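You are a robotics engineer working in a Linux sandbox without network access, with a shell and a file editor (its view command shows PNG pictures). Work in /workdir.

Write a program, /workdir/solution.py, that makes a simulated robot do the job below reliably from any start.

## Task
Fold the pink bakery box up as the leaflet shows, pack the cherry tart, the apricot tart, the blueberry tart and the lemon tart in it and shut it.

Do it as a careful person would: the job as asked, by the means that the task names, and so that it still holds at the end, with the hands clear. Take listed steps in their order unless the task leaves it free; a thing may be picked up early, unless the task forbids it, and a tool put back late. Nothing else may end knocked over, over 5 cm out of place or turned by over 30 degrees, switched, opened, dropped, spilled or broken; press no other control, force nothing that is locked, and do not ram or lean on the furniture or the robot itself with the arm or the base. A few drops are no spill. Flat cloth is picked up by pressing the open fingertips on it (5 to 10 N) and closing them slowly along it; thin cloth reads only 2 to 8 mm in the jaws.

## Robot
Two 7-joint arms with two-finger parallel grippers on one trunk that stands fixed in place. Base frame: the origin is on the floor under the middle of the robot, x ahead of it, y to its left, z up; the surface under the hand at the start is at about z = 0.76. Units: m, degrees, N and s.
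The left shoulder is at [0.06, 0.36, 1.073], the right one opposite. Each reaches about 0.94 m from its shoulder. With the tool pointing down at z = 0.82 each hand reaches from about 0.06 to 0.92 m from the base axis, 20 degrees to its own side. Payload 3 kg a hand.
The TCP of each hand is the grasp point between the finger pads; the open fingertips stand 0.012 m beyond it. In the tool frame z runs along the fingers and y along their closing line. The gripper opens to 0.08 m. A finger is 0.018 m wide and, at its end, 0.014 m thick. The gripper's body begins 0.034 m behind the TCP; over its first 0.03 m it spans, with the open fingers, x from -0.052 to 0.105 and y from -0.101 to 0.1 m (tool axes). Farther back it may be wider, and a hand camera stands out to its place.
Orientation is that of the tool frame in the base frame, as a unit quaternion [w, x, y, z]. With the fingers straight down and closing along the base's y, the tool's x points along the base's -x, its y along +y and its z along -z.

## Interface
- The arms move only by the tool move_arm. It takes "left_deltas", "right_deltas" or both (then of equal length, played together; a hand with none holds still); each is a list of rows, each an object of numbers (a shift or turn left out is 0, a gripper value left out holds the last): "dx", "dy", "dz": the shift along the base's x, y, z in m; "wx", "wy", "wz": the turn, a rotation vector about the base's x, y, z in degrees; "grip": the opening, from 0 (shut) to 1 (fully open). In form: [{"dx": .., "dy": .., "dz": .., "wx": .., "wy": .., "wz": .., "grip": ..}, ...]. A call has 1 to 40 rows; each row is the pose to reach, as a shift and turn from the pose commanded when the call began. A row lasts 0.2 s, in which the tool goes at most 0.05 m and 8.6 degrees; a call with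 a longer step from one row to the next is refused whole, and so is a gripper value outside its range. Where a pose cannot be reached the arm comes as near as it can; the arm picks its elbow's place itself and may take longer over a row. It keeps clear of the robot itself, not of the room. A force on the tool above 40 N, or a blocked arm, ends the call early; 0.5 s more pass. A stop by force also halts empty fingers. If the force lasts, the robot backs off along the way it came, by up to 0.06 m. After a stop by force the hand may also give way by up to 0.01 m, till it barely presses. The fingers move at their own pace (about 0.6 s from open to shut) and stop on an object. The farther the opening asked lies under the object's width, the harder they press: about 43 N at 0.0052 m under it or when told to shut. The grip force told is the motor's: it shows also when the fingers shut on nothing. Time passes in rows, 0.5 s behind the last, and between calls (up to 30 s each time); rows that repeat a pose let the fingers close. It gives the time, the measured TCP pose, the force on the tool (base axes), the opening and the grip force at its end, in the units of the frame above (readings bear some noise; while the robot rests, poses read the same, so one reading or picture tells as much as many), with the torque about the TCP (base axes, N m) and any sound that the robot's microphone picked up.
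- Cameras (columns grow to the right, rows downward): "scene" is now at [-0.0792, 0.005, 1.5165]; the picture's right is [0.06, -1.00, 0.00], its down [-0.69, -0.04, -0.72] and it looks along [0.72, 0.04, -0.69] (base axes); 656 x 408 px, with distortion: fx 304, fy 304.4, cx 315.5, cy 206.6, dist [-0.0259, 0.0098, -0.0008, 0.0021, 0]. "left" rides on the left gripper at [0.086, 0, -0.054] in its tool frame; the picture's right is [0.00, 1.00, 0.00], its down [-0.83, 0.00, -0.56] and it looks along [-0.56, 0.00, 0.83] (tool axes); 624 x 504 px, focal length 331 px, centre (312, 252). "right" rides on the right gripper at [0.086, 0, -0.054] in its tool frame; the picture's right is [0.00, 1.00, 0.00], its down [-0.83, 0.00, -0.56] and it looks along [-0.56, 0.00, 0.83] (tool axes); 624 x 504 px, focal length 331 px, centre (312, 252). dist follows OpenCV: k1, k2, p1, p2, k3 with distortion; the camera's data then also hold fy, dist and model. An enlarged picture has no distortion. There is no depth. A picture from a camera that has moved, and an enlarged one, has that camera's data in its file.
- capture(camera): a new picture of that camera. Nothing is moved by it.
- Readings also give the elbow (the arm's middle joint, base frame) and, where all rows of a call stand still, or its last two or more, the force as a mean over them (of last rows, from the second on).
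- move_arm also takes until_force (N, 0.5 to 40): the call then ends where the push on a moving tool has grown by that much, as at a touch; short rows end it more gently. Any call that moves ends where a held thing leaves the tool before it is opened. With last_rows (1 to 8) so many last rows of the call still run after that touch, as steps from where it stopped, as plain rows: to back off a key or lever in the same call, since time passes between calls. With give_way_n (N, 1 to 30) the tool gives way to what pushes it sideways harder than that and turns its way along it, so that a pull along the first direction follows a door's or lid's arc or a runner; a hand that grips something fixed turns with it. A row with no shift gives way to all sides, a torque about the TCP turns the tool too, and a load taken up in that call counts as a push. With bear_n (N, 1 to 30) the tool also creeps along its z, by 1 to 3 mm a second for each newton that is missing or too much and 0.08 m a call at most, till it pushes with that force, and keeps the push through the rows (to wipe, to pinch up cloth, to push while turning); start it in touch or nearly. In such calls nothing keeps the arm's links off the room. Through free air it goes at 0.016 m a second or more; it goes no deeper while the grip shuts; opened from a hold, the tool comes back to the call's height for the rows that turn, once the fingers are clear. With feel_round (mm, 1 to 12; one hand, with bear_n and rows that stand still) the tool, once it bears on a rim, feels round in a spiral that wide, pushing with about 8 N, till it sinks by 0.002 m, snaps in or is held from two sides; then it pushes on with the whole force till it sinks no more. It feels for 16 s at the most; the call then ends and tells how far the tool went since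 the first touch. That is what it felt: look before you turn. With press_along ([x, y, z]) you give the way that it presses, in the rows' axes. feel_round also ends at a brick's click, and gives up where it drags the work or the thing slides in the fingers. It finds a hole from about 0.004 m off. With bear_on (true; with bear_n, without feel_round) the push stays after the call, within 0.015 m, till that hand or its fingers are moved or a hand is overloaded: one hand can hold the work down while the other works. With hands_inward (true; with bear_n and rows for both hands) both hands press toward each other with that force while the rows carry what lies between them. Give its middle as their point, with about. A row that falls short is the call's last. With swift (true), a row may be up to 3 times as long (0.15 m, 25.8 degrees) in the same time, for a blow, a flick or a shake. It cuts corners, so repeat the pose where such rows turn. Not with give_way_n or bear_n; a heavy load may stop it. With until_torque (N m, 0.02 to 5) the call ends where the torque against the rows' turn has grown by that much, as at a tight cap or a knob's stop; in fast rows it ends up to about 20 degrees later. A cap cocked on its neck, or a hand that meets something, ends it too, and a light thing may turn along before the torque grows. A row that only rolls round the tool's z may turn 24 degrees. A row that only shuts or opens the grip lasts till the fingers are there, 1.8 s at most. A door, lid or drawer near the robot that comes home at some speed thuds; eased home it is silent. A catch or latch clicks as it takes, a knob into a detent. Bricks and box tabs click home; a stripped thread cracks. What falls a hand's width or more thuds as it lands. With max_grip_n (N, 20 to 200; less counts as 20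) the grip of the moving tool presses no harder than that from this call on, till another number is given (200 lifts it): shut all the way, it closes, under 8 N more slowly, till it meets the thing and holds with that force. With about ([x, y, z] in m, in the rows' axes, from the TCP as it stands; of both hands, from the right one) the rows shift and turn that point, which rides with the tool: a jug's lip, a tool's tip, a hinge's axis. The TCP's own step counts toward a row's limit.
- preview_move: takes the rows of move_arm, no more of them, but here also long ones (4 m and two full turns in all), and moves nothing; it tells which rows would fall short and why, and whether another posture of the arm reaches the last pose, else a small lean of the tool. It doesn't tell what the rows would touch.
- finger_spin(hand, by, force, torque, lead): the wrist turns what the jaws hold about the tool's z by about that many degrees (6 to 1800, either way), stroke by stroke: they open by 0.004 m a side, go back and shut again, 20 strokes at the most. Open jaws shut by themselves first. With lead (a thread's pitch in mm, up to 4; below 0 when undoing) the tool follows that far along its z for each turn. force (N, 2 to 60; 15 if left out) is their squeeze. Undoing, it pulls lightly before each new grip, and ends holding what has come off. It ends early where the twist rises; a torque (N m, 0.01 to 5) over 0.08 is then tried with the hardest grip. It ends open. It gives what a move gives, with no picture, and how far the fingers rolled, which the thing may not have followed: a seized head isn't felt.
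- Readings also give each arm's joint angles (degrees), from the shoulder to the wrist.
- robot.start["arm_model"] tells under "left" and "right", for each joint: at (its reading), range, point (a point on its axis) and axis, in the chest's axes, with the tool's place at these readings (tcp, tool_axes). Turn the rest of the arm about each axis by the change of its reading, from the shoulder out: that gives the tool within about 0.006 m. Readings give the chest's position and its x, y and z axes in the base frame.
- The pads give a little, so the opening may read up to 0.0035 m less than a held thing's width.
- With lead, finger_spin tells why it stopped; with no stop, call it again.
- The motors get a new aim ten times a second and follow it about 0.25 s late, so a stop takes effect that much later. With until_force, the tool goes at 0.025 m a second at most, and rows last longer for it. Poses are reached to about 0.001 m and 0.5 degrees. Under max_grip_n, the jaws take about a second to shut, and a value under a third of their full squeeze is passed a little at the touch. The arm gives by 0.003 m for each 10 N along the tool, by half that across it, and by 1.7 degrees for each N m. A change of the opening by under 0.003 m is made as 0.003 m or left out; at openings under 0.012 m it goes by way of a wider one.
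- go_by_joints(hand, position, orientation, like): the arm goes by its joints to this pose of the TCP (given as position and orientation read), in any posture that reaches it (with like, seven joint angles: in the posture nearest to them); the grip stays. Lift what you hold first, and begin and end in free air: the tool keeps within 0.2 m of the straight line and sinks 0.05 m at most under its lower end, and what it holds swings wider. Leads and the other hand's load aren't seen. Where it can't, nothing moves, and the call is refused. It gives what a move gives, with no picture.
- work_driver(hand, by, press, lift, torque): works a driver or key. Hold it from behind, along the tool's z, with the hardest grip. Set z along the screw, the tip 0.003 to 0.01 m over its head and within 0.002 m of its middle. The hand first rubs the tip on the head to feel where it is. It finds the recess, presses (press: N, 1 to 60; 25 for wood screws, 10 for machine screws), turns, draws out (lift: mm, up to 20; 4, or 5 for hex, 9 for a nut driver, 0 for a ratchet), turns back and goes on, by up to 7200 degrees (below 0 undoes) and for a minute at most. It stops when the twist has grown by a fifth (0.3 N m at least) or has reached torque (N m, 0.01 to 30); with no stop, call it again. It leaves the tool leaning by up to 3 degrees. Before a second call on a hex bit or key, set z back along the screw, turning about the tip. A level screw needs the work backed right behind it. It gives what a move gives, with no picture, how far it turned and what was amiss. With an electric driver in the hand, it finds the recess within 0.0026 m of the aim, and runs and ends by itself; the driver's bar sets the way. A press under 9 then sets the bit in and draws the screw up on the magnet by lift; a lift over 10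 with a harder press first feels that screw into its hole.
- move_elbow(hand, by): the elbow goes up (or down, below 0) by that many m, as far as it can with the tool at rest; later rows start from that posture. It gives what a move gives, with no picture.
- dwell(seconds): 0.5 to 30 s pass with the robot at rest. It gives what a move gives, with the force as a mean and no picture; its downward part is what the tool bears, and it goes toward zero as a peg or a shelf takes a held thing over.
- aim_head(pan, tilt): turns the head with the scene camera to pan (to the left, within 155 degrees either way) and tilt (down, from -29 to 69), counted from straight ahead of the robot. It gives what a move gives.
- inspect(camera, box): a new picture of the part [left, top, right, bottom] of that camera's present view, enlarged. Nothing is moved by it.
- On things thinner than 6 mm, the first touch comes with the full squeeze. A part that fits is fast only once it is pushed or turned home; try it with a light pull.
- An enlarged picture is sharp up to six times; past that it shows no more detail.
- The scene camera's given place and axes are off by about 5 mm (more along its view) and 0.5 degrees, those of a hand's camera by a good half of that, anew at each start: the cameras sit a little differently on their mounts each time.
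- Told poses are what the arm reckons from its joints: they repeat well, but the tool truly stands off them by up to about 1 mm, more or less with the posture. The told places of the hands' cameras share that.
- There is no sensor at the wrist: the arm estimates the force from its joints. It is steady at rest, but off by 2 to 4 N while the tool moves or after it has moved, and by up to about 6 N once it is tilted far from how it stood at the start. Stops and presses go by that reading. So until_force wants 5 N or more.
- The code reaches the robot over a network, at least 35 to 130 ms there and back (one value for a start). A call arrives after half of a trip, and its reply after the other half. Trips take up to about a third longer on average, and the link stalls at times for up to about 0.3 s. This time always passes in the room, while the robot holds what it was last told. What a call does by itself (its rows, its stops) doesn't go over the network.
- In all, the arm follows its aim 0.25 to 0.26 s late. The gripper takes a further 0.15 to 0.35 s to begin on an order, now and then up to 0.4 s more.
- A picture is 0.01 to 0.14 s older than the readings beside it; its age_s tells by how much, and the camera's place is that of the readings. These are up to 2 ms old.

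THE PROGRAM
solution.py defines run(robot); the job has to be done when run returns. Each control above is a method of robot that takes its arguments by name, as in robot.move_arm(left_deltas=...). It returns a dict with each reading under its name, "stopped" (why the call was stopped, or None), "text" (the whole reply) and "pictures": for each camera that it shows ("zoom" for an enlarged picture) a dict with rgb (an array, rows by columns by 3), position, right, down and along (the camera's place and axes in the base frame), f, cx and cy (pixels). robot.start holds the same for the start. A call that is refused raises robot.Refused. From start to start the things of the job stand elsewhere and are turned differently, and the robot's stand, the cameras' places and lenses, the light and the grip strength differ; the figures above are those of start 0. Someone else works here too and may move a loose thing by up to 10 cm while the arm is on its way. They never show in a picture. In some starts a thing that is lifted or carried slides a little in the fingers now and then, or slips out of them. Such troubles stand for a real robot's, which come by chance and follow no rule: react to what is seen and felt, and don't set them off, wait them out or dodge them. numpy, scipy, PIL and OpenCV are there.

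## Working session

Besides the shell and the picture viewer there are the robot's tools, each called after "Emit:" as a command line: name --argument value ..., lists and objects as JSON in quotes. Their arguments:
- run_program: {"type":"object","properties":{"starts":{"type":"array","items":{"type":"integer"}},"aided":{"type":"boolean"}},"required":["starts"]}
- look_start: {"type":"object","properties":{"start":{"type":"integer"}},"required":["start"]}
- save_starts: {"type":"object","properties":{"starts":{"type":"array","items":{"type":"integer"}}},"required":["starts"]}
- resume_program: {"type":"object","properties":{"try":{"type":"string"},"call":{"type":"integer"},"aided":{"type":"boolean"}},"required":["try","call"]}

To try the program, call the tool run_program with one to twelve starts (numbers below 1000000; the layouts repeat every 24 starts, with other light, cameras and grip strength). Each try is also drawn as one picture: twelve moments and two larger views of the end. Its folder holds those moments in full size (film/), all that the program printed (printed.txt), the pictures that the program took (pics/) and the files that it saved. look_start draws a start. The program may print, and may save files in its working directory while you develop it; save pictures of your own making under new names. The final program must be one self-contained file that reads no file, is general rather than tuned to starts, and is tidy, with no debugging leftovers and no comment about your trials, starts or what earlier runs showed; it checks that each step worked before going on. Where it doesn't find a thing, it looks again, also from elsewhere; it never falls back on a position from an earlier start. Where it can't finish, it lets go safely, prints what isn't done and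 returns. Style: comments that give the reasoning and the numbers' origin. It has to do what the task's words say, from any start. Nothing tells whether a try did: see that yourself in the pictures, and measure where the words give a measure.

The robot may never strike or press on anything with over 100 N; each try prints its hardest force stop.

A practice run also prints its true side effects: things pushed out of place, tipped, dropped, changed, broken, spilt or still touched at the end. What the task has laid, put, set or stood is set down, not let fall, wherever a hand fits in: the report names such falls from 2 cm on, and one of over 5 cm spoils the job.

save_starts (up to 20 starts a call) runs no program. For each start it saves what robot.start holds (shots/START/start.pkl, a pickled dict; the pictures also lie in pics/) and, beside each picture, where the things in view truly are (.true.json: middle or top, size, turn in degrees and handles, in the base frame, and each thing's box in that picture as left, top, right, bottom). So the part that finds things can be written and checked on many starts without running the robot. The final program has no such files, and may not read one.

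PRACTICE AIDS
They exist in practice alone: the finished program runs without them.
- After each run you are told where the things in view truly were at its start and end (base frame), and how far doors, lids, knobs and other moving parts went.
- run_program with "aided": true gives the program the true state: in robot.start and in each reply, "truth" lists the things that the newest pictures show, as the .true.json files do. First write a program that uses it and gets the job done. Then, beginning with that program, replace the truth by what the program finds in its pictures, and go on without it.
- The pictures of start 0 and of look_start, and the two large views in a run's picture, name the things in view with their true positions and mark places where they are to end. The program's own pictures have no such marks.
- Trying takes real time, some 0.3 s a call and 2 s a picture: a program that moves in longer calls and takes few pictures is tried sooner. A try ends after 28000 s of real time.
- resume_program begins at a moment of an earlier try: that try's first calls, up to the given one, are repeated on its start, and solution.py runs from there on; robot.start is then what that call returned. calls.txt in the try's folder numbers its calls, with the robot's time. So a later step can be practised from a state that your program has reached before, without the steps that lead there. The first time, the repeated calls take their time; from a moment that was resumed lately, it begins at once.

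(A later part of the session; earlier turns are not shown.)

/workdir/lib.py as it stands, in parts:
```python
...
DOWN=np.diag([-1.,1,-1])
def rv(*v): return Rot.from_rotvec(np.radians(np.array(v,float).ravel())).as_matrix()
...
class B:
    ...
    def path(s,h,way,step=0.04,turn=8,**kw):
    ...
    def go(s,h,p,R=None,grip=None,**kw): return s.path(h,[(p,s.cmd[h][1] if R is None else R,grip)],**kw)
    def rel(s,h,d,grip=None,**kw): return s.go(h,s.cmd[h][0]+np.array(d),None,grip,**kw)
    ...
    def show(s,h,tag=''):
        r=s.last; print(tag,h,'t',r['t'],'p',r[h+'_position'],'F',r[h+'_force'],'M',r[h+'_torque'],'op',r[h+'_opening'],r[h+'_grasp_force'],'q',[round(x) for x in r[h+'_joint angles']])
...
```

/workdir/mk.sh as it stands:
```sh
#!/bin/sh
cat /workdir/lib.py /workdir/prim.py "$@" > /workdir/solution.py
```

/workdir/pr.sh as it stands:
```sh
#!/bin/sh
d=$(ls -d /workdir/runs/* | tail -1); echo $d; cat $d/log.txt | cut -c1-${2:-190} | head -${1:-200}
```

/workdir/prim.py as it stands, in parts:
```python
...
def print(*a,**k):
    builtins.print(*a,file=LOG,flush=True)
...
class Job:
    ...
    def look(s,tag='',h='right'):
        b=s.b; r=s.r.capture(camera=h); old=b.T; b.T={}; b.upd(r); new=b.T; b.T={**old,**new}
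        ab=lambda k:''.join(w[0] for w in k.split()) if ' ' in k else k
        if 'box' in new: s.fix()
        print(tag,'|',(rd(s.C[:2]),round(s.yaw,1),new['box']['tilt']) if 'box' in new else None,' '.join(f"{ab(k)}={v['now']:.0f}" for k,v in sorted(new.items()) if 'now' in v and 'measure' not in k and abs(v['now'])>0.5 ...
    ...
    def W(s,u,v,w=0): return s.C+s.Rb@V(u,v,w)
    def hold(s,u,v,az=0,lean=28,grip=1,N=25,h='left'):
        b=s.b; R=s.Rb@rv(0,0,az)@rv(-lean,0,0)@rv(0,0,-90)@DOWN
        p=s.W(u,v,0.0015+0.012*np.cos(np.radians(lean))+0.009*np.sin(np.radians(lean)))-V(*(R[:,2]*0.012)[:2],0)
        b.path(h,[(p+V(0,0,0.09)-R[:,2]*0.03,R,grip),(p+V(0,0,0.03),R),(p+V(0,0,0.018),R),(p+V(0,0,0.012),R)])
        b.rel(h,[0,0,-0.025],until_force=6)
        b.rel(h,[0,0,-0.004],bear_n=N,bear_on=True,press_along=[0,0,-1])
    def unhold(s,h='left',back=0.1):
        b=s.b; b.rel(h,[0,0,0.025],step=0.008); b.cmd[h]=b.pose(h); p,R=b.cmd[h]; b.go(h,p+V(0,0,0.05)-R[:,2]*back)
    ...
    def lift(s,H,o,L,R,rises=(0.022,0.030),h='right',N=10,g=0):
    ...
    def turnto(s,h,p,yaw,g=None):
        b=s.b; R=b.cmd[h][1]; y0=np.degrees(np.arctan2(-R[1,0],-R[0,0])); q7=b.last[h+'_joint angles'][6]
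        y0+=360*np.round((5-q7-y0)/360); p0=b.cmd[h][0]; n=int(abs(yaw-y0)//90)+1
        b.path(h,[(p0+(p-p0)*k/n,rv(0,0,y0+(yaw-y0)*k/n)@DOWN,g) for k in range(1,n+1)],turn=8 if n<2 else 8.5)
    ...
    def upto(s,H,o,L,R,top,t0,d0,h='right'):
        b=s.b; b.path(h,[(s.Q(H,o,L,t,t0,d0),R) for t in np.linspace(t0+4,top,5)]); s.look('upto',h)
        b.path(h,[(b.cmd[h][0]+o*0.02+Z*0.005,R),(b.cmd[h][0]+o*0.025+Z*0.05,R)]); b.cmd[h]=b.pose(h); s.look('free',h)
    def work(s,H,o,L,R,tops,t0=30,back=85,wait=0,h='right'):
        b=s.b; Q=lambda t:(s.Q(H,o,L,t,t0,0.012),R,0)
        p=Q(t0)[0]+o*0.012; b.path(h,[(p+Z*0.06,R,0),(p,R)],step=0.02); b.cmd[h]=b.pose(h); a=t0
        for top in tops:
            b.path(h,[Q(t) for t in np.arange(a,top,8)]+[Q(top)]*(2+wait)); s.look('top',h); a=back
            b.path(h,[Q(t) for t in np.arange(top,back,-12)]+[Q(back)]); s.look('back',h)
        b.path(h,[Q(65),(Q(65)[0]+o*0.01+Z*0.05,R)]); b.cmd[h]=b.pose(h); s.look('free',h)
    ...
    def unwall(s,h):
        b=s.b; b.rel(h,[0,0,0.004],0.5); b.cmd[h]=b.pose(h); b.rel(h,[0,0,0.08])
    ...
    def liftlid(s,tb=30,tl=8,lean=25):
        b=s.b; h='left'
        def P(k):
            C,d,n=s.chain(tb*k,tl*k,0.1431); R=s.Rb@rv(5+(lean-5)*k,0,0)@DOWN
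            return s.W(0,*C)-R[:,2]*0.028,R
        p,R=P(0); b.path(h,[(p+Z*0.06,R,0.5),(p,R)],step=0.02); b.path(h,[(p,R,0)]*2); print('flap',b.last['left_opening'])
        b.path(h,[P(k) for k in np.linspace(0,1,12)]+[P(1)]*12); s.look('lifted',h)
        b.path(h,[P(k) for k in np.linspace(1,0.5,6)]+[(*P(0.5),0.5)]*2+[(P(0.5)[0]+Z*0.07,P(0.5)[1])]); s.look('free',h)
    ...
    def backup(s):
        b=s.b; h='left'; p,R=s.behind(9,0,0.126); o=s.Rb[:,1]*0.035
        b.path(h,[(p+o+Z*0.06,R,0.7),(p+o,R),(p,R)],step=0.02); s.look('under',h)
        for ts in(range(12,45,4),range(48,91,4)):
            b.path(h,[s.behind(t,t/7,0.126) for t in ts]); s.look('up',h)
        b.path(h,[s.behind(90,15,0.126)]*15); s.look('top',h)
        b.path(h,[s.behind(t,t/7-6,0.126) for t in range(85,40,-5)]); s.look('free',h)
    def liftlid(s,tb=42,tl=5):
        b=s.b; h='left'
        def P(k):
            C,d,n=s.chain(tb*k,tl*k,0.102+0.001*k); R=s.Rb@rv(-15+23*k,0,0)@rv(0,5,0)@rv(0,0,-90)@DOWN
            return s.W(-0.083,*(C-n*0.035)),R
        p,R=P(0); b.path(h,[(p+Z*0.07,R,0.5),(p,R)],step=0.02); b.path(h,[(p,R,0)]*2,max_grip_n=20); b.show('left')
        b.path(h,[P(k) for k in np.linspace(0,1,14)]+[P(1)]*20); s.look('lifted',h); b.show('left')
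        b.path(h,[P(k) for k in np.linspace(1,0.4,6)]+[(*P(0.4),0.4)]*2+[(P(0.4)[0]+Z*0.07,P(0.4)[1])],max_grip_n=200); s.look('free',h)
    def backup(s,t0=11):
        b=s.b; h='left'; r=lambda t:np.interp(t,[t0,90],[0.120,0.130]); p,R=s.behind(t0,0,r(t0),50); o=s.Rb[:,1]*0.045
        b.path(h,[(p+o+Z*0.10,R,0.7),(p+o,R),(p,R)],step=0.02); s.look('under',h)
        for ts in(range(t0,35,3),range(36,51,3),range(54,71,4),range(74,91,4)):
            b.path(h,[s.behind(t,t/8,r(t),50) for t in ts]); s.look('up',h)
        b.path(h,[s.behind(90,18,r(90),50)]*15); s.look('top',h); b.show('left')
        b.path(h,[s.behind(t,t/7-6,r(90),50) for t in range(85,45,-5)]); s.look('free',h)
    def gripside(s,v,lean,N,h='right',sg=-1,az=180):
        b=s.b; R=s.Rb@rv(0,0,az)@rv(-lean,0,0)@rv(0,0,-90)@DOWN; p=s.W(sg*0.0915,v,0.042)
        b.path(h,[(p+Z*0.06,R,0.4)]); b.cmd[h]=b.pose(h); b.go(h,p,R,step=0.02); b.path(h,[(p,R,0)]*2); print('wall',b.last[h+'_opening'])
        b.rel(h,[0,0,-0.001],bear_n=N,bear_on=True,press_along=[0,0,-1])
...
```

```bash
cd /workdir && ./pr.sh 200 165 | sed -n '1,12p;38,60p'; tail -2 runs/041*/calls.txt | cut -c1-200
```

```text
/workdir/runs/041_start0
 | ([0.651, -0.25], 0.0, 0) fw=89 iw=68 lbe=88 lfe=90 ls=90 rbe=88 rfe=90 rs=90 wt=93 F [2.6, 4.6, 9.3] [0.3, 1.2, 14.0] t 277.1
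(0.0185, 36.8) | ([0.651, -0.25], 0.0, 0) fw=89 iw=70 lbe=88 lfe=90 ls=89 rbe=88 rfe=90 rs=90 wt=92 F [1.2, 7.4, 10.8] [0.0, 0.2, 14.8] t 278.3
(0.0182, 35.3) | ([0.651, -0.251], 0.0, 0) fw=89 iw=72 lbe=88 lfe=90 ls=89 rbe=88 rfe=90 rs=90 wt=90 F [0.5, 5.8, 8.2] [0.3, -0.2, 14.7] t 279.2
(0.018, 34.1) | ([0.65, -0.251], 0.0, 0) fw=89 iw=73 lbe=88 lfe=90 ls=89 rbe=88 rfe=90 rs=90 wt=89 F [1.0, 5.8, 4.1] [-0.1, -0.2, 14.7] t 280.2
(0.0176, 33.3) | ([0.65, -0.251], 0.0, 0) fw=89 iw=76 lbe=88 lfe=90 ls=90 rbe=88 rfe=90 rs=90 wt=88 F [0.0, 6.2, 3.5] [0.1, -0.6, 14.8] t 281.2
(0.0173, 31.7) | ([0.65, -0.252], 0.0, 0) fw=89 iw=78 lbe=88 lfe=90 ls=90 rbe=88 rfe=90 rs=90 wt=86 F [1.3, 4.3, 1.3] [-0.5, 0.3, 14.8] t 282.2
(0.0166, 28.8) | ([0.65, -0.252], 0.0, 1) bw=1 fw=89 iw=82 lbe=88 lfe=90 ls=90 rbe=88 rfe=90 rs=90 wt=83 F [1.7, 3.9, 0.2] [-0.4, 0.0, 14.2] t 283.2
(0.0092, 42.9) | ([0.651, -0.251], 0.0, 1) fw=90 iw=109 lbe=88 lfe=90 ls=91 rbe=88 rfe=90 rs=90 wt=71 F [-0.3, 3.3, -2.0] [-0.3, -0.6, 12.7] t 284.8
open | ([0.651, -0.251], 0.0, 1) fw=90 iw=108 lbe=88 lfe=90 ls=90 rbe=88 rfe=90 rs=90 wt=70 F [0.4, 2.4, 0.6] [0.1, -0.3, 15.0] t 286.4
up | ([0.651, -0.251], 0.0, 0) fw=90 iw=108 lbe=88 lfe=90 ls=90 rbe=88 rfe=90 rs=90 wt=70 F [1.4, 1.1, 2.5] [0.7, -0.9, 15.1] t 287.6
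 | ([0.651, -0.251], 0.0, 0) fw=90 iw=108 lbe=88 lfe=90 ls=90 rbe=88 rfe=90 rs=90 wt=70 F [0.9, 1.3, 3.6] [1.7, -1.8, 0.0] t 290.1
free | ([0.654, -0.254], 0.0, 0) fw=50 iw=63 lfe=87 llw=92 ls=90 lf=94 rfe=86 rlw=95 rs=88 wt=54 F [-1.2, 4.8, 21.1] [0.4, -0.5, 2.0] t 453.6
 left t 461.4 p [0.5715, -0.0245, 0.7973] F [-0.7, -1.5, 2.5] M [0.04, -0.24, -0.14] op 0.0029 22.1 q [7, 43, 29, 109, -8, 29, -56]
lifted | ([0.655, -0.255], 0.0, 0) bw=46 fw=49 iw=63 lbe=88 lfe=87 llw=94 ls=90 lid=-2 lf=94 rfe=86 rs=88 wt=54 F [-2.0, 4.0, 22.2] [1.0, 3.9, -0.9] t 468.8
 left t 468.8 p [0.5712, -0.0944, 0.8956] F [1.0, 3.9, -0.9] M [0.1, -0.42, -0.11] op 0.0031 23.1 q [27, 42, 20, 84, -18, 66, -37]
free | ([0.655, -0.255], -1.0, 0) bw=16 fw=49 iw=63 lbe=88 lfe=87 llw=92 ls=90 lid=-1 lf=94 rbe=88 rfe=86 rlw=95 rs=88 wt=54 F [-2.3, 4.3, 24.7] [-0.4, 0.5, 1.6] t 4
under | ([0.655, -0.255], 0.0, 0) bw=16 fw=49 iw=63 lfe=87 llw=92 ls=90 lid=-1 lf=94 rfe=86 rlw=95 rs=88 wt=54 F [-0.9, 4.6, 22.9] [-0.6, -0.5, 0.0] t 479.6
up | ([0.655, -0.255], 0.0, 0) bw=32 fw=49 iw=63 lbe=88 lfe=87 llw=92 ls=90 lid=4 lf=94 rbe=88 rfe=86 rlw=95 rs=88 wt=54 F [-1.4, 4.8, 22.2] [-0.3, 0.2, -0.4] t 482.
up | ([0.655, -0.255], 0.0, 0) bw=46 fw=49 iw=63 lbe=88 lfe=87 llw=92 ls=90 lid=8 lf=94 rbe=88 rfe=86 rlw=95 rs=88 wt=54 F [-1.2, 4.8, 22.3] [-0.1, -0.5, -0.5] t 483
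up | ([0.655, -0.255], 0.0, 0) bw=69 fw=49 iw=63 lfe=87 llw=92 ls=90 lid=10 lf=94 rfe=86 rs=88 wt=54 F [-2.0, 4.3, 23.6] [-0.9, -0.2, 0.2] t 485.7
up | ([0.655, -0.255], 0.0, 0) bw=90 fw=49 iw=63 lfe=87 llw=92 ls=90 lid=11 lf=94 rfe=85 rs=88 wt=54 F [-1.1, 4.4, 21.3] [0.6, 0.5, 0.9] t 487.5
top | ([0.655, -0.255], 0.0, 0) bw=90 fw=49 iw=63 lfe=87 llw=92 ls=90 lid=17 lf=94 rfe=85 rs=88 wt=54 F [-1.3, 3.9, 21.5] [-0.1, -0.1, -0.9] t 491.3
 left t 491.3 p [0.6558, -0.2015, 0.9386] F [-0.1, -0.1, -0.9] M [-0.06, -0.01, -0.43] op 0.056 0.0 q [27, 49, 18, 77, 52, 34, 86]
free | ([0.655, -0.255], 0.0, 0) bw=47 fw=49 iw=63 lbe=88 lfe=87 llw=92 ls=90 lid=5 lf=94 rbe=88 rfe=85 rlw=95 rs=88 wt=54 F [-1.2, 3.9, 21.3] [-0.5, -0.9, -0.7] t 4
284 493.8 s move_arm
285 494.0 s capture
```

```bash
cd /workdir && ./pr.sh 200 150 | sed -n '13,37p' | cut -c1-150 | grep -n "fw=\|wall" ; ls runs/041_start0/pics | grep png | head -20 | tr '\n' ' '
```

```text
2:z0 0.7717 edge -0.0012 th 25 | ([0.649, -0.252], 0.0, 0) fw=90 iw=107 lbe=88 lfe=90 ls=90 lid=-1 rfe=90 rlw=24 rs=90 wt=70 F [7.4, 0.2, 0.1] [-5.5, 0.
3:z0 0.7717 edge -0.0006 th 44 | ([0.648, -0.252], -1.0, 0) fw=90 iw=106 lbe=88 lfe=90 ls=90 rfe=90 rlw=45 rs=90 wt=70 F [4.0, 3.1, 1.0] [-5.2, 0.1, 25.
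4:upto | ([0.648, -0.252], -1.0, 0) fw=90 iw=106 lbe=88 lfe=90 ls=90 rfe=90 rlw=68 rs=90 wt=70 F [6.7, 2.2, 3.3] [-4.7, -0.2, 24.6] t 325.6
5:free | ([0.648, -0.252], -1.0, 0) fw=90 iw=106 lbe=88 ls=90 rfe=90 rlw=32 rs=90 wt=70 F [2.5, 0.5, 1.3] [-8.3, 1.4, 26.2] t 327.1
6:top | ([0.648, -0.252], -1.0, 0) fw=51 iw=63 lbe=88 lfe=87 ls=90 rfe=86 rlw=161 rs=89 wt=53 F [2.9, 2.2, 4.9] [-7.1, 1.1, 25.5] t 338.9
7:back | ([0.648, -0.252], -1.0, 0) fw=51 iw=63 lbe=88 lfe=87 ls=90 rfe=86 rlw=95 rs=89 wt=53 F [-0.9, -0.6, 4.6] [-7.3, 1.1, 25.5] t 341.3
8:free | ([0.648, -0.252], -1.0, 0) fw=51 iw=63 lbe=88 ls=90 rfe=86 rlw=95 rs=89 wt=53 F [-0.7, 1.2, 2.7] [-7.3, 1.4, 25.5] t 342.7
9:z0 0.7707 edge 0.0004 th 34 | ([0.655, -0.251], 0.0, 0) fw=51 iw=63 lbe=88 lfe=87 llw=24 ls=90 rfe=86 rs=88 wt=53 F [-7.5, 0.1, 2.2] [-0.3, 1.3, 25.5]
10:z0 0.7714 edge -0.0034 th 49 | ([0.655, -0.251], 0.0, 0) fw=51 iw=63 lbe=88 lfe=87 llw=45 ls=90 rfe=86 rs=88 wt=53 F [-4.9, 0.4, 0.0] [-0.5, 1.2, 25.6
11:upto | ([0.655, -0.251], 0.0, 0) fw=51 iw=63 lbe=88 lfe=87 llw=64 ls=90 rfe=86 rs=88 wt=53 F [-4.6, 0.2, 3.3] [-0.1, 1.1, 25.3] t 371.5
12:free | ([0.655, -0.251], 0.0, 0) fw=51 iw=63 lbe=88 lfe=87 llw=30 ls=90 rfe=86 rs=88 wt=53 F [1.1, 0.1, 1.9] [-0.1, 1.3, 25.3] t 372.9
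13:top | ([0.655, -0.251], 0.0, 0) fw=51 iw=63 lbe=88 lfe=87 llw=156 ls=90 rfe=86 rs=88 wt=53 F [1.0, 0.8, 6.1] [-0.4, 1.1, 25.7] t 384.5
14:back | ([0.655, -0.251], 0.0, 0) fw=51 iw=63 lbe=88 lfe=87 llw=92 ls=90 rfe=86 rs=88 wt=53 F [0.5, 1.6, 3.3] [-0.5, 1.4, 25.4] t 387.0
15:free | ([0.655, -0.251], 0.0, 0) fw=51 iw=63 lbe=88 lfe=87 llw=92 ls=90 rfe=86 rs=88 wt=53 F [0.2, 1.2, 2.3] [-0.3, 1.4, 25.1] t 388.4
16: | ([0.653, -0.251], 0.0, 0) fw=51 iw=63 lbe=88 lfe=87 llw=92 ls=90 rbe=88 rfe=86 rlw=95 rs=88 wt=53 F [1.7, 1.9, 2.2] [-0.8, -0.8, -0.1] t 392.8
17:z0 0.7723 edge 0.0015 th 31 | ([0.653, -0.251], 0.0, 0) fw=51 iw=63 lbe=88 lfe=87 llw=92 ls=90 lf=26 rbe=88 rfe=86 rlw=95 rs=88 F [-6.8, -2.0, 28.5] [
18:z0 0.7722 edge -0.0007 th 50 | ([0.653, -0.252], 0.0, 0) fw=51 iw=63 lbe=88 lfe=87 llw=92 ls=90 lf=47 rbe=88 rfe=86 rlw=95 rs=88 F [-5.4, -2.1, 28.1] 
19:upto | ([0.653, -0.252], 0.0, 0) fw=51 iw=63 lbe=88 lfe=87 llw=92 ls=90 lf=66 rbe=88 rfe=86 rlw=95 rs=88 F [-5.2, -2.1, 28.1] [0.6, 5.1, 4.7] t 427.8
22:wall 0.0029
23: | ([0.654, -0.254], 0.0, 0) fw=50 iw=63 lfe=88 llw=92 ls=90 lf=32 rfe=86 rlw=95 rs=88 wt=54 F [-3.3, 5.5, 21.5] [0.6, -0.5, 1.6] t 437.7
24:top | ([0.654, -0.254], 0.0, 0) fw=50 iw=63 lfe=87 llw=92 ls=90 lf=160 rfe=86 rlw=95 rs=88 wt=54 F [-1.7, 5.7, 22.4] [0.3, 3.4, 2.7] t 449.8
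25:back | ([0.654, -0.254], 0.0, 0) fw=50 iw=63 lfe=87 llw=92 ls=90 lf=94 rfe=86 rlw=95 rs=88 wt=54 F [-1.9, 5.1, 21.5] [-0.7, 0.2, -0.8] t 452.2
175_right.png 177_right.png 179_right.png 181_right.png 183_right.png 185_right.png 187_right.png 190_right.png 192_right.png 194_right.png 197_right.png 209_right.png 218_right.png 220_right.png 222_right.png 227_right.png 229_right.png 231_right.png 240_right.png 248_right.png 
```

```bash
cd /workdir
grep -n "28[3-6]\." runs/041_start0/calls.txt | head; cat > ex/e30.py <<'E'
def run(robot):
    j=Job(robot); b=j.b; j.look(); W=j.W
    b.path('right',[(b.cmd['right'][0]-Z*0.001*k,b.cmd['right'][1]) for k in range(1,7)]); j.look(b.last['right_opening'])
    b.path('right',[b.cmd['right']]*15,bear_n=20,press_along=[0,0,-1]); j.look(b.last['right_opening']); print(b.last['text'])
    b.path('right',[(*b.cmd['right'],0.5)]*2,max_grip_n=200); j.look('open'); b.rel('right',[0,0,0.08]); j.look('up')
    j.unwall('left'); j.look()
    robot.dwell(seconds=30); j.look()
    RR=j.Rb@rv(0,0,90)@DOWN
    j.hold(0.0,0.258,0,lean=30,grip=0.6); b.show('left')
    j.turnto('right',W(0.14,0.1,0.12),j.yaw+90,0)
    for sg in(1,-1):
        H=W(sg*0.087,0.192); o=sg*j.Rb[:,0]
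        H,th,d0=j.lift(H,o,0.043,RR,rises=(0.019,0.026)); j.upto(H,o,0.043,RR,70,th,d0)
        j.work(H,o,0.043,RR,[163],back=85,wait=25)
        if sg==1: b.path('right',[(W(0.13,0.13,0.12),RR),(W(-0.14,0.13,0.12),RR)])
    b.go('right',W(-0.1,0.0,0.14)); j.unhold(back=0.02); j.look()
    RL=j.Rb@DOWN
    b.go('left',W(0.04,0.36,0.12),RL,0.5)
    j.hold(-0.02,0.16,180,lean=6,h='right',N=28,grip=0.4)
    H=W(0.04,0.2708); o=j.Rb[:,1]
    H,th,d0=j.lift(H,o,0.042,RL,rises=(0.019,0.026),h='left',g=0.04); j.upto(H,o,0.042,RL,70,th,d0,h='left')
    j.unhold('right',back=0.02); j.look()
    j.gripside(-0.038,30,24); j.look()
    j.work(W(0,0.2708),o,0.042,RL,[168],back=85,wait=25,h='left')
    j.liftlid(); j.backup()
E
./mk.sh ex/e30.py
```

```text
152:152 283.2 s move_arm
153:153 283.3 s capture
154:154 284.8 s move_arm
155:155 285.0 s capture
156:156 286.4 s move_arm
157:157 286.6 s capture
```

Emit:
resume_program --try "041_start0" --call 154 --aided true

```text
start 0: the program ran to its end; ended at 530 s after 137 calls; force stops 0; side effects: bakery box lid is still touched; bakery box left side is still touched; picture: runs/042_start0/film.png
truly, at the start (base frame, m): pink bakery box middle [0.686, -0.222, 0.761], turned 2.0 degrees; cherry tart middle [0.727, 0.36, 0.774], turned -85.0 degrees; pink bakery box inside top [0.686, -0.22, 0.763], turned 2.0 degrees; apricot tart middle [0.734, 0.272, 0.774], turned -62.0 degrees; blueberry tart middle [0.655, 0.354, 0.774], turned -39.0 degrees; lemon tart middle [0.662, 0.267, 0.774], turned -16.0 degrees; measure button middle [0.657, 0.497, 0.789], slid to -0.0 (shut 0.0, open 0.003); tin tart tray middle [0.695, 0.313, 0.766], turned -85.0 degrees; laser measure middle [0.675, 0.5, 0.773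], turned 8.0 degrees; pink bakery box left back ear middle [0.566, -0.124, 0.761], turned to 0.0 degrees (shut 90.0, open 0.0); pink bakery box left side middle [0.569, -0.226, 0.761], turned to -0.0 degrees (shut 90.0, open 0.0); pink bakery box left lid wing middle [0.573, -0.023, 0.761], turned to 0.0 degrees (shut 90.0, open 0.0); pink bakery box back wall middle [0.683, -0.12, 0.761], turned to -0.0 degrees (shut 90.0, open 0.0); pink bakery box lid middle [0.679, -0.023, 0.761], turned to 0.0 degrees (shut 90.0, open 0.0); pink bakery box left front ear middle [0.573, -0.329, 0.761], turned to -0.0 degrees (shut 90.0, open 0.0); pink bakery box lid flap middle [0.676, 0.07, 0.761], turned to 0.0 degrees (shut 90.0, open 0.0)
truly, at the end (base frame, m): pink bakery box middle [0.656, -0.253, 0.762], turned 0.0 degrees; cherry tart middle [0.727, 0.36, 0.774], turned -85.0 degrees; pink bakery box inside top [0.656, -0.251, 0.763], turned 0.0 degrees; apricot tart middle [0.734, 0.272, 0.774], turned -62.0 degrees; blueberry tart middle [0.655, 0.354, 0.774], turned -39.0 degrees; lemon tart middle [0.662, 0.267, 0.774], turned -16.0 degrees; pink bakery box lid flap middle [0.655, -0.073, 0.923], turned to 97.3 degrees (shut 90.0, open 0.0); pink bakery box left side middle [0.564, -0.253, 0.787], turned to 90.1 degrees (shut 90.0, open 0.0); pink bakery box left front ear middle [0.594, -0.327, 0.787], turned to 87.3 degrees (shut 90.0, open 0.0); pink bakery box lid middle [0.655, -0.098, 0.856], turned to 5.6 degrees (shut 90.0, open 0.0); pink bakery box inner wall middle [0.656, -0.336, 0.813], turned to 63.4 degrees (shut 90.0, open 0.0); pink bakery box front wall middle [0.656, -0.346, 0.781], turned to 49.7 degrees (shut 90.0, open 0.0); pink bakery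 box right lid wing middle [0.741, -0.111, 0.87], turned to 94.1 degrees (shut 90.0, open 0.0); pink bakery box left lid wing middle [0.569, -0.111, 0.87], turned to 92.3 degrees (shut 90.0, open 0.0); pink bakery box left back ear middle [0.593, -0.179, 0.787], turned to 88.5 degrees (shut 90.0, open 0.0); pink bakery box wall top middle [0.656, -0.361, 0.804], turned to 54.1 degrees (shut 90.0, open 0.0)
truly, parts that move: measure button slides from 0 (shut) to 3 (open) mm: -0 at the start, -0 to -0 on the way, -0 at the end; pink bakery box left back ear turns from 90 (shut) to 0 (open) degrees: 0 at the start, 0 to 88.5 on the way, 88.5 at the end; pink bakery box left side turns from 90 (shut) to 0 (open) degrees: -0 at the start, -0 to 90.7 on the way, 90.1 at the end; pink bakery box left lid wing turns from 90 (shut) to 0 (open) degrees: 0 at the start, 0 to 157 on the way, 92.3 at the end; pink bakery box back wall turns from 90 (shut) to 0 (open) degrees: -0 at the start, -0 to 90.5 on the way, 47 at the end; pink bakery box lid turns from 90 (shut) to 0 (open) degrees: 0 at the start, -1.3 to 17.3 on the way, 5.6 at the end; pink bakery box left front ear turns from 90 (shut) to 0 (open) degrees: -0 at the start, -0 to 89.6 on the way, 87.3 at the end; pink bakery box lid flap turns from 90 (shut) to 0 (open) degrees: 0 at the start, 0 to 165 on the way, 97.3 at the end
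```

```bash
cd /workdir && ./pr.sh 200 165 | grep -v '^left_\|^right_\|^chest\|^head' | sed -n '1,14p;39,60p'; tail -2 runs/042*/calls.txt | cut -c1-200
```

```text
/workdir/runs/042_start0
 | ([0.651, -0.251], 0.0, 1) fw=90 iw=109 lbe=88 lfe=90 ls=91 rbe=88 rs=90 wt=71 F [-0.3, 3.3, -2.0] [-0.3, -0.6, 12.7] t 284.8
0.0092 | ([0.651, -0.251], 0.0, 0) fw=90 iw=109 lbe=88 lfe=90 ls=90 rbe=88 rs=90 wt=71 F [0.8, 3.0, 7.1] [-0.8, 0.0, 15.4] t 286.8
0.0092 | ([0.651, -0.251], 0.0, 0) fw=90 iw=109 lbe=88 lfe=90 ls=89 rbe=88 rs=90 wt=71 F [-5.5, 2.1, 19.5] [0.0, -0.7, 14.4] t 290.6
t: 290.6
right joints allow a turn about the tool's z of: [50.0, -250.0]
open | ([0.651, -0.251], 0.0, 0) fw=87 iw=82 lbe=88 lfe=89 ls=89 rbe=88 rs=90 wt=68 F [0.2, 2.8, 5.0] [-0.6, -0.2, 15.2] t 293.0
up | ([0.651, -0.251], 0.0, 0) fw=51 iw=63 lbe=88 lfe=87 ls=89 rbe=88 rs=89 wt=54 F [0.2, 1.0, 2.5] [-0.4, -1.2, 14.7] t 294.1
 | ([0.651, -0.251], 0.0, 0) fw=51 iw=63 lbe=88 lfe=87 ls=89 rbe=88 rs=89 wt=54 F [0.4, 0.8, 2.0] [-0.2, -1.0, -0.3] t 296.7
 | ([0.651, -0.251], 0.0, 0) fw=51 iw=63 lbe=88 lfe=87 ls=89 rbe=88 rs=89 wt=54 F [0.4, 0.8, 2.0] [-0.2, -1.0, -0.3] t 296.7
 left t 333.1 p [0.6517, 0.0122, 0.7777] F [-4.9, 1.1, 20.5] M [0.09, 0.04, -0.44] op 0.0481 0.9 q [-8, 55, 38, 103, -3, 21, -74]
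z0 0.7715 edge -0.0009 th 23 | ([0.649, -0.252], 0.0, 0) fw=51 iw=63 lbe=88 lfe=87 ls=89 rlw=24 rs=88 wt=54 F [7.1, 1.1, 2.6] [-6.7, 1.0, 25.5] t 347.7
z0 0.7715 edge -0.0006 th 41 | ([0.649, -0.252], 0.0, 0) fw=51 iw=63 lbe=88 lfe=87 ls=89 rlw=43 rs=88 wt=54 F [6.1, 3.0, -0.2] [-6.4, 0.5, 25.0] t 361.2
upto | ([0.649, -0.252], 0.0, 0) fw=51 iw=63 lbe=88 lfe=87 ls=89 rlw=68 rs=88 wt=54 F [6.0, 1.3, 0.7] [-6.0, 0.4, 24.9] t 363.0
 left t 504.9 p [0.5723, -0.0923, 0.8954] F [0.2, 3.5, 0.7] M [0.01, -0.28, -0.23] op 0.0031 22.0 q [27, 42, 20, 84, -18, 66, -38]
free | ([0.656, -0.253], 0.0, 0) bw=15 fw=50 iw=63 lbe=88 lfe=87 llw=92 ls=90 lid=-1 lf=97 rbe=88 rfe=86 rlw=94 rs=88 wt=54 F [-1.6, 0.9, 21.6] [-0.5, -1.3, 0.1] t 5
under | ([0.656, -0.253], 0.0, 0) bw=15 fw=50 iw=63 lfe=87 llw=92 ls=90 lid=-1 lf=97 rlw=94 wt=54 F [-2.2, 1.9, 23.2] [-0.1, 0.1, -0.3] t 515.9
up | ([0.656, -0.253], 0.0, 0) bw=32 fw=50 iw=63 lbe=88 lfe=87 llw=92 ls=90 lid=4 lf=97 rbe=88 rlw=94 rs=88 wt=54 F [-2.5, 2.0, 21.7] [-0.5, 0.1, -0.6] t 518.3
up | ([0.656, -0.253], 0.0, 0) bw=46 fw=50 iw=63 lbe=88 lfe=87 llw=92 ls=90 lid=8 lf=97 rbe=88 rfe=86 rlw=94 rs=88 wt=54 F [-1.8, 2.1, 22.8] [-1.1, 0.1, 0.2] t 520.1
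up | ([0.656, -0.253], 0.0, 0) bw=70 fw=50 iw=63 lfe=87 llw=92 ls=90 lid=10 lf=97 rfe=86 rs=88 wt=54 F [-3.1, 2.1, 24.3] [-1.2, 0.7, -0.7] t 521.9
up | ([0.656, -0.253], 0.0, 0) bw=90 fw=50 iw=63 lfe=87 llw=92 ls=90 lid=11 lf=97 rfe=86 rs=88 wt=54 F [-2.8, 1.7, 24.2] [0.1, -0.4, 1.0] t 523.7
top | ([0.656, -0.253], 0.0, 0) bw=90 fw=50 iw=63 lfe=87 llw=92 ls=90 lid=17 lf=97 rfe=86 rs=88 wt=54 F [-1.0, 1.9, 24.1] [-1.0, -0.1, 1.4] t 527.5
 left t 527.5 p [0.6564, -0.2, 0.9382] F [-1.0, -0.1, 1.4] M [-0.05, -0.2, -0.25] op 0.056 0.0 q [27, 49, 17, 78, 52, 34, 86]
free | ([0.656, -0.253], 0.0, 0) bw=47 fw=50 iw=63 lbe=88 lfe=87 llw=92 ls=90 lid=6 lf=97 rbe=88 rfe=86 rlw=94 rs=88 wt=54 F [-2.6, 1.7, 23.7] [-0.5, -1.1, -0.2] t 5
290 530.1 s move_arm
291 530.2 s capture
```

```bash
cd /workdir
cat > ex/e31.py <<'E'
def run(robot):
    j=Job(robot); b=j.b; j.look(); W=j.W; R=b.cmd['right'][1]
    L=lambda t:j.look((t,b.last['right_opening'],round(b.last['right_position'][2]-0.012-0.7613,4)))
    b.path('right',[(W(0,-0.0715,0.040),R,0.014/0.08)]*2,max_grip_n=200); L('ease')
    b.path('right',[(W(0,-0.0715,0.026),R)],step=0.003); L('low')
    b.path('right',[(W(0,-0.0715,0.016),R)],step=0.0015,until_force=8); L('touch')
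    b.path('right',[b.cmd['right']]*8,bear_n=18,press_along=[0,0,-1]); L('bear')
    b.path('right',[(*b.cmd['right'],0)]*2,max_grip_n=30); L('squeeze')
    b.path('right',[(*b.cmd['right'],0.013/0.08)]*12,bear_n=25,press_along=[0,0,-1],max_grip_n=200); L('bear'); print(b.last['text'])
    b.path('right',[(*b.cmd['right'],0.5)]*2); L('open'); b.rel('right',[0,0,0.08]); j.look('up')
    j.unwall('left'); j.look()
    robot.dwell(seconds=30); j.look()
E
./mk.sh ex/e31.py
```

```text
(no output)
```

Emit:
resume_program --try "041_start0" --call 154 --aided true

```text
start 0: the program ran to its end; ended at 335 s after 22 calls; force stops 0; side effects: none; picture: runs/043_start0/film.png
truly, at the start (base frame, m): pink bakery box middle [0.686, -0.222, 0.761], turned 2.0 degrees; cherry tart middle [0.727, 0.36, 0.774], turned -85.0 degrees; pink bakery box inside top [0.686, -0.22, 0.763], turned 2.0 degrees; apricot tart middle [0.734, 0.272, 0.774], turned -62.0 degrees; blueberry tart middle [0.655, 0.354, 0.774], turned -39.0 degrees; lemon tart middle [0.662, 0.267, 0.774], turned -16.0 degrees; measure button middle [0.657, 0.497, 0.789], slid to -0.0 (shut 0.0, open 0.003); tin tart tray middle [0.695, 0.313, 0.766], turned -85.0 degrees; laser measure middle [0.675, 0.5, 0.773], turned 8.0 degrees; pink bakery box left back ear middle [0.566, -0.124, 0.761], turned to 0.0 degrees (shut 90.0, open 0.0); pink bakery box left side middle [0.569, -0.226, 0.761], turned to -0.0 degrees (shut 90.0, open 0.0); pink bakery box left lid wing middle [0.573, -0.023, 0.761], turned to 0.0 degrees (shut 90.0, open 0.0); pink bakery box back wall middle [0.683, -0.12, 0.761], turned to -0.0 degrees (shut 90.0, open 0.0); pink bakery box lid middle [0.679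, -0.023, 0.761], turned to 0.0 degrees (shut 90.0, open 0.0); pink bakery box left front ear middle [0.573, -0.329, 0.761], turned to -0.0 degrees (shut 90.0, open 0.0); pink bakery box lid flap middle [0.676, 0.07, 0.761], turned to 0.0 degrees (shut 90.0, open 0.0)
truly, at the end (base frame, m): pink bakery box middle [0.651, -0.25, 0.762], turned 0.0 degrees; pink bakery box inside top [0.651, -0.249, 0.763], turned 0.0 degrees; apricot tart middle [0.734, 0.272, 0.774], turned -62.0 degrees; blueberry tart middle [0.655, 0.354, 0.774], turned -39.0 degrees; lemon tart middle [0.662, 0.267, 0.774], turned -16.0 degrees; pink bakery box wall top middle [0.651, -0.324, 0.813], turned to 89.3 degrees (shut 90.0, open 0.0); pink bakery box inner wall middle [0.651, -0.32, 0.787], turned to 89.9 degrees (shut 90.0, open 0.0); pink bakery box front wall middle [0.651, -0.327, 0.787], turned to 89.4 degrees (shut 90.0, open 0.0); pink bakery box left front ear middle [0.589, -0.324, 0.787], turned to 89.6 degrees (shut 90.0, open 0.0); pink bakery box left side middle [0.559, -0.251, 0.787], turned to 89.4 degrees (shut 90.0, open 0.0); pink bakery box left back ear middle [0.587, -0.177, 0.787], turned to 88.5 degrees (shut 90.0, open 0.0); pink bakery box right side middle [0.742, -0.25, 0.787], turned to 90.0 degrees (shut 90.0, open 0.0); pink bakery box back wall middle [0.651, -0.148, 0.762], turned to 0.0 degrees (shut 90.0, open 0.0); pink bakery box right back ear middle [0.714, -0.176, 0.787], turned to 87.7 degrees (shut 90.0, open 0.0); pink bakery box left lid wing middle [0.544, -0.048, 0.762], turned to 0.1 degrees (shut 90.0, open 0.0); pink bakery box lid middle [0.65, -0.051, 0.762], turned to -0.0 degrees (shut 90.0, open 0.0)
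truly, parts that move: measure button slides from 0 (shut) to 3 (open) mm: -0 at the start, -0 to -0 on the way, -0 at the end; pink bakery box left back ear turns from 90 (shut) to 0 (open) degrees: 0 at the start, 0 to 88.5 on the way, 88.5 at the end; pink bakery box left side turns from 90 (shut) to 0 (open) degrees: -0 at the start, -0 to 90.7 on the way, 89.4 at the end; pink bakery box left lid wing turns from 90 (shut) to 0 (open) degrees: 0 at the start, 0 to 0.1 on the way, 0.1 at the end; pink bakery box back wall turns from 90 (shut) to 0 (open) degrees: -0 at the start, -0 to 0.3 on the way, 0 at the end; pink bakery box lid turns from 90 (shut) to 0 (open) degrees: 0 at the start, -0.1 to 0 on the way, -0 at the end; pink bakery box left front ear turns from 90 (shut) to 0 (open) degrees: -0 at the start, -0 to 90 on the way, 89.6 at the end; pink bakery box lid flap turns from 90 (shut) to 0 (open) degrees: 0 at the start, 0 to 0 on the way, -0 at the end
```

```bash
cd /workdir && ./pr.sh 200 185 | grep -v '^left_\|^right_\|^chest\|^head' ; tail -2 runs/043*/calls.txt | cut -c1-200
```

```text
/workdir/runs/043_start0
 | ([0.651, -0.251], 0.0, 1) fw=90 iw=109 lbe=88 lfe=90 ls=91 rbe=88 rs=90 wt=71 F [-0.3, 3.3, -2.0] [-0.3, -0.6, 12.7] t 284.8
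('ease', 0.0142, 0.0293) | ([0.651, -0.251], 0.0, 0) fw=90 iw=101 lbe=88 lfe=90 ls=89 rbe=88 rs=90 wt=78 F [1.8, 1.4, 1.2] [-1.9, -0.7, 14.3] t 286.5
('low', 0.0142, 0.0154) | ([0.651, -0.251], 0.0, 0) fw=90 iw=100 lbe=88 lfe=90 ls=89 rbe=88 rs=90 wt=79 F [1.2, 0.9, 3.1] [-1.7, -1.8, 15.6] t 288.3
   >> ['heard: click, click']
('touch', 0.0142, 0.0071) | ([0.651, -0.251], 0.0, 0) fw=90 iw=99 lbe=88 lfe=90 ls=89 rbe=88 rs=90 wt=80 F [-1.2, 0.0, 8.8] [-1.9, -0.8, 15.0] t 290.5
('bear', 0.0144, 0.0068) | ([0.651, -0.251], 0.0, 0) fw=90 iw=96 lbe=88 lfe=90 ls=89 rbe=88 rs=90 wt=83 F [-5.6, -0.5, 17.6] [-0.8, -1.8, 14.0] t 292.9
('squeeze', 0.0094, 0.0065) | ([0.651, -0.25], 0.0, 0) fw=90 iw=95 lbe=88 lfe=90 ls=89 rs=90 wt=86 F [-1.0, -4.4, 16.0] [-3.1, 0.9, 15.7] t 294.6
('bear', 0.0133, 0.0058) | ([0.651, -0.25], 0.0, 0) fw=90 iw=90 lbe=88 lfe=90 ls=89 rbe=88 rs=90 wt=89 F [-5.8, -2.6, 26.3] [-2.1, -0.1, 14.8] t 297.8
t: 297.8
right joints allow a turn about the tool's z of: [0.0, -250.0]
('open', 0.0403, 0.0062) | ([0.651, -0.25], 0.0, 0) fw=89 iw=90 lbe=88 lfe=90 ls=89 rbe=88 rs=90 wt=89 F [2.1, -1.9, 5.5] [-3.5, 0.8, 15.7] t 299.9
up | ([0.651, -0.25], 0.0, 0) fw=89 iw=90 lbe=88 lfe=90 ls=89 rbe=88 rs=90 wt=89 F [1.1, -0.1, 2.4] [-2.9, 0.5, 15.5] t 301.1
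   >> ['left hand out of reach, approached as far as the arm can: row 2 (row 2: the arm would meet the other arm; shor']
 | ([0.651, -0.25], 0.0, 0) fw=89 iw=90 lbe=88 lfe=90 ls=89 rbe=88 rs=90 wt=89 F [0.9, 0.8, 3.7] [0.7, -0.1, 1.0] t 303.6
 | ([0.651, -0.25], 0.0, 0) fw=89 iw=90 lbe=88 lfe=90 ls=89 rbe=88 rs=90 wt=89 F [0.9, 0.8, 3.7] [0.7, -0.1, 1.0] t 303.6
175 334.3 s dwell
176 334.5 s capture
```

```bash
cd /workdir
cat > ex/e32.py <<'E'
def run(robot):
    j=Job(robot); b=j.b; j.look(); W=j.W
    b.rel('right',[0,-0.06,0.02]); b.rel('left',[0,0.06,0.04])
    RR=j.Rb@rv(0,0,90)@DOWN
    j.hold(0.0,0.258,0,lean=30,grip=0.6); b.show('left')
    j.turnto('right',W(0.14,0.1,0.12),j.yaw+90,0)
    for sg in(1,-1):
        H=W(sg*0.087,0.192); o=sg*j.Rb[:,0]
        H,th,d0=j.lift(H,o,0.043,RR,rises=(0.019,0.026)); j.upto(H,o,0.043,RR,70,th,d0)
        j.work(H,o,0.043,RR,[165],back=85,wait=25)
        if sg==1: b.path('right',[(W(0.13,0.13,0.12),RR),(W(-0.14,0.13,0.12),RR)])
    b.go('right',W(-0.1,0.0,0.14)); j.unhold(back=0.02); j.look()
    RL=j.Rb@DOWN
    b.go('left',W(0.04,0.36,0.12),RL,0.5)
    j.hold(-0.02,0.16,180,lean=6,h='right',N=28,grip=0.4)
    H=W(0.04,0.2708); o=j.Rb[:,1]
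    H,th,d0=j.lift(H,o,0.042,RL,rises=(0.019,0.026),h='left',g=0.04); j.upto(H,o,0.042,RL,70,th,d0,h='left')
    j.unhold('right',back=0.02); j.look()
    j.gripside(-0.038,30,24); j.look()
    j.work(W(0,0.2708),o,0.042,RL,[176],back=85,wait=25,h='left')
    j.liftlid(); j.backup()
E
./mk.sh ex/e32.py
```

```text
(no output)
```

Emit:
resume_program --try "043_start0" --call 174 --aided true

```text
start 0: the program ran to its end; ended at 512 s after 126 calls; force stops 0; side effects: bakery box lid is still touched; bakery box left side is still touched; picture: runs/044_start0/film.png
truly, at the start (base frame, m): pink bakery box middle [0.686, -0.222, 0.761], turned 2.0 degrees; cherry tart middle [0.727, 0.36, 0.774], turned -85.0 degrees; pink bakery box inside top [0.686, -0.22, 0.763], turned 2.0 degrees; apricot tart middle [0.734, 0.272, 0.774], turned -62.0 degrees; blueberry tart middle [0.655, 0.354, 0.774], turned -39.0 degrees; lemon tart middle [0.662, 0.267, 0.774], turned -16.0 degrees; measure button middle [0.657, 0.497, 0.789], slid to -0.0 (shut 0.0, open 0.003); tin tart tray middle [0.695, 0.313, 0.766], turned -85.0 degrees; laser measure middle [0.675, 0.5, 0.773], turned 8.0 degrees; pink bakery box left back ear middle [0.566, -0.124, 0.761], turned to 0.0 degrees (shut 90.0, open 0.0); pink bakery box left side middle [0.569, -0.226, 0.761], turned to -0.0 degrees (shut 90.0, open 0.0); pink bakery box left lid wing middle [0.573, -0.023, 0.761], turned to 0.0 degrees (shut 90.0, open 0.0); pink bakery box back wall middle [0.683, -0.12, 0.761], turned to -0.0 degrees (shut 90.0, open 0.0); pink bakery box lid middle [0.679, -0.023, 0.761], turned to 0.0 degrees (shut 90.0, open 0.0); pink bakery box left front ear middle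 [0.573, -0.329, 0.761], turned to -0.0 degrees (shut 90.0, open 0.0); pink bakery box lid flap middle [0.676, 0.07, 0.761], turned to 0.0 degrees (shut 90.0, open 0.0)
truly, at the end (base frame, m): pink bakery box middle [0.655, -0.251, 0.762], turned 0.0 degrees; cherry tart middle [0.727, 0.36, 0.774], turned -85.0 degrees; pink bakery box inside top [0.655, -0.249, 0.763], turned 0.0 degrees; apricot tart middle [0.734, 0.272, 0.774], turned -62.0 degrees; blueberry tart middle [0.655, 0.354, 0.774], turned -39.0 degrees; lemon tart middle [0.662, 0.267, 0.774], turned -16.0 degrees; pink bakery box lid flap middle [0.655, -0.071, 0.921], turned to 101.7 degrees (shut 90.0, open 0.0); pink bakery box left side middle [0.564, -0.251, 0.787], turned to 90.4 degrees (shut 90.0, open 0.0); pink bakery box lid middle [0.655, -0.096, 0.856], turned to 5.4 degrees (shut 90.0, open 0.0); pink bakery box inner wall middle [0.655, -0.321, 0.788], turned to 89.9 degrees (shut 90.0, open 0.0); pink bakery box wall top middle [0.655, -0.325, 0.813], turned to 89.3 degrees (shut 90.0, open 0.0); pink bakery box front wall middle [0.655, -0.328, 0.787], turned to 89.4 degrees (shut 90.0, open 0.0); pink bakery box right lid wing middle [0.739, -0.109, 0.87], turned to 96.6 degrees (shut 90.0, open 0.0); pink bakery box left lid wing middle [0.569, -0.109, 0.87], turned to 93.8 degrees (shut 90.0, open 0.0); pink bakery box left back ear middle [0.592, -0.177, 0.787], turned to 88.5 degrees (shut 90.0, open 0.0); pink bakery box right front ear middle [0.717, -0.325, 0.787], turned to 89.6 degrees (shut 90.0, open 0.0)
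truly, parts that move: measure button slides from 0 (shut) to 3 (open) mm: -0 at the start, -0 to -0 on the way, -0 at the end; pink bakery box left back ear turns from 90 (shut) to 0 (open) degrees: 0 at the start, 0 to 88.6 on the way, 88.5 at the end; pink bakery box left side turns from 90 (shut) to 0 (open) degrees: -0 at the start, -0 to 90.7 on the way, 90.4 at the end; pink bakery box left lid wing turns from 90 (shut) to 0 (open) degrees: 0 at the start, 0 to 159.5 on the way, 93.8 at the end; pink bakery box back wall turns from 90 (shut) to 0 (open) degrees: -0 at the start, -0.1 to 90.5 on the way, 47 at the end; pink bakery box lid turns from 90 (shut) to 0 (open) degrees: 0 at the start, -1.2 to 17.2 on the way, 5.4 at the end; pink bakery box left front ear turns from 90 (shut) to 0 (open) degrees: -0 at the start, -0 to 90 on the way, 89.6 at the end; pink bakery box lid flap turns from 90 (shut) to 0 (open) degrees: 0 at the start, 0 to 172 on the way, 101.7 at the end
```

```bash
cd /workdir && ./pr.sh 200 185 | tail -9 ; tail -8 runs/044*/calls.txt | cut -c1-200
```

```text
free | ([0.655, -0.252], 0.0, 0) bw=15 fw=89 iw=90 lbe=88 lfe=90 llw=94 ls=90 lid=-1 lf=102 rbe=88 rfe=90 rlw=97 rs=90 wt=89 F [-1.6, -0.5, 24.6] [-0.8, -1.2, 0.4] t 489.7
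under | ([0.655, -0.251], 0.0, 0) bw=15 fw=89 iw=90 llw=94 ls=90 lid=-1 lf=102 rlw=97 wt=89 F [-0.8, 0.9, 24.3] [-0.7, 0.9, 0.3] t 497.3
up | ([0.655, -0.251], 0.0, 0) bw=32 fw=89 iw=90 lbe=88 llw=94 ls=90 lid=4 lf=102 rbe=88 rlw=97 rs=90 wt=89 F [-0.9, -0.3, 24.6] [0.1, -0.5, -1.1] t 499.7
up | ([0.655, -0.251], 0.0, 0) bw=46 fw=89 iw=90 lbe=88 llw=94 ls=90 lid=8 lf=102 rbe=88 rfe=90 rlw=97 rs=90 wt=89 F [-0.9, 0.0, 25.9] [0.2, -0.7, -0.9] t 501.5
up | ([0.655, -0.251], 0.0, 0) bw=70 fw=89 iw=90 llw=94 ls=90 lid=10 lf=102 rfe=90 rs=90 wt=89 F [-1.0, 0.7, 23.8] [-0.5, 0.4, 0.0] t 503.3
up | ([0.655, -0.251], 0.0, 0) bw=90 fw=89 iw=90 llw=94 ls=90 lid=10 lf=102 rs=90 wt=89 F [-1.5, -0.3, 25.6] [-0.8, 0.3, 0.5] t 505.0
top | ([0.655, -0.251], 0.0, 0) bw=90 fw=89 iw=90 llw=94 ls=90 lid=17 lf=102 rs=90 wt=89 F [-0.9, -0.1, 25.4] [-0.6, 0.8, 1.1] t 508.8
 left t 508.8 p [0.6549, -0.1981, 0.9379] F [-0.6, 0.8, 1.1] M [-0.08, -0.1, -0.48] op 0.056 0.0 q [27, 48, 17, 78, 52, 34, 86]
free | ([0.655, -0.251], 0.0, 0) bw=47 fw=89 iw=90 lbe=88 llw=94 ls=90 lid=5 lf=102 rbe=88 rfe=90 rlw=97 rs=90 wt=89 F [-0.7, -0.5, 24.0] [0.9, -0.5, -0.2] t 511.4
293 503.3 s move_arm
294 503.4 s capture
295 505.0 s move_arm
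296 505.2 s capture
297 508.8 s move_arm
298 508.9 s capture
299 511.4 s move_arm
300 511.5 s capture
```

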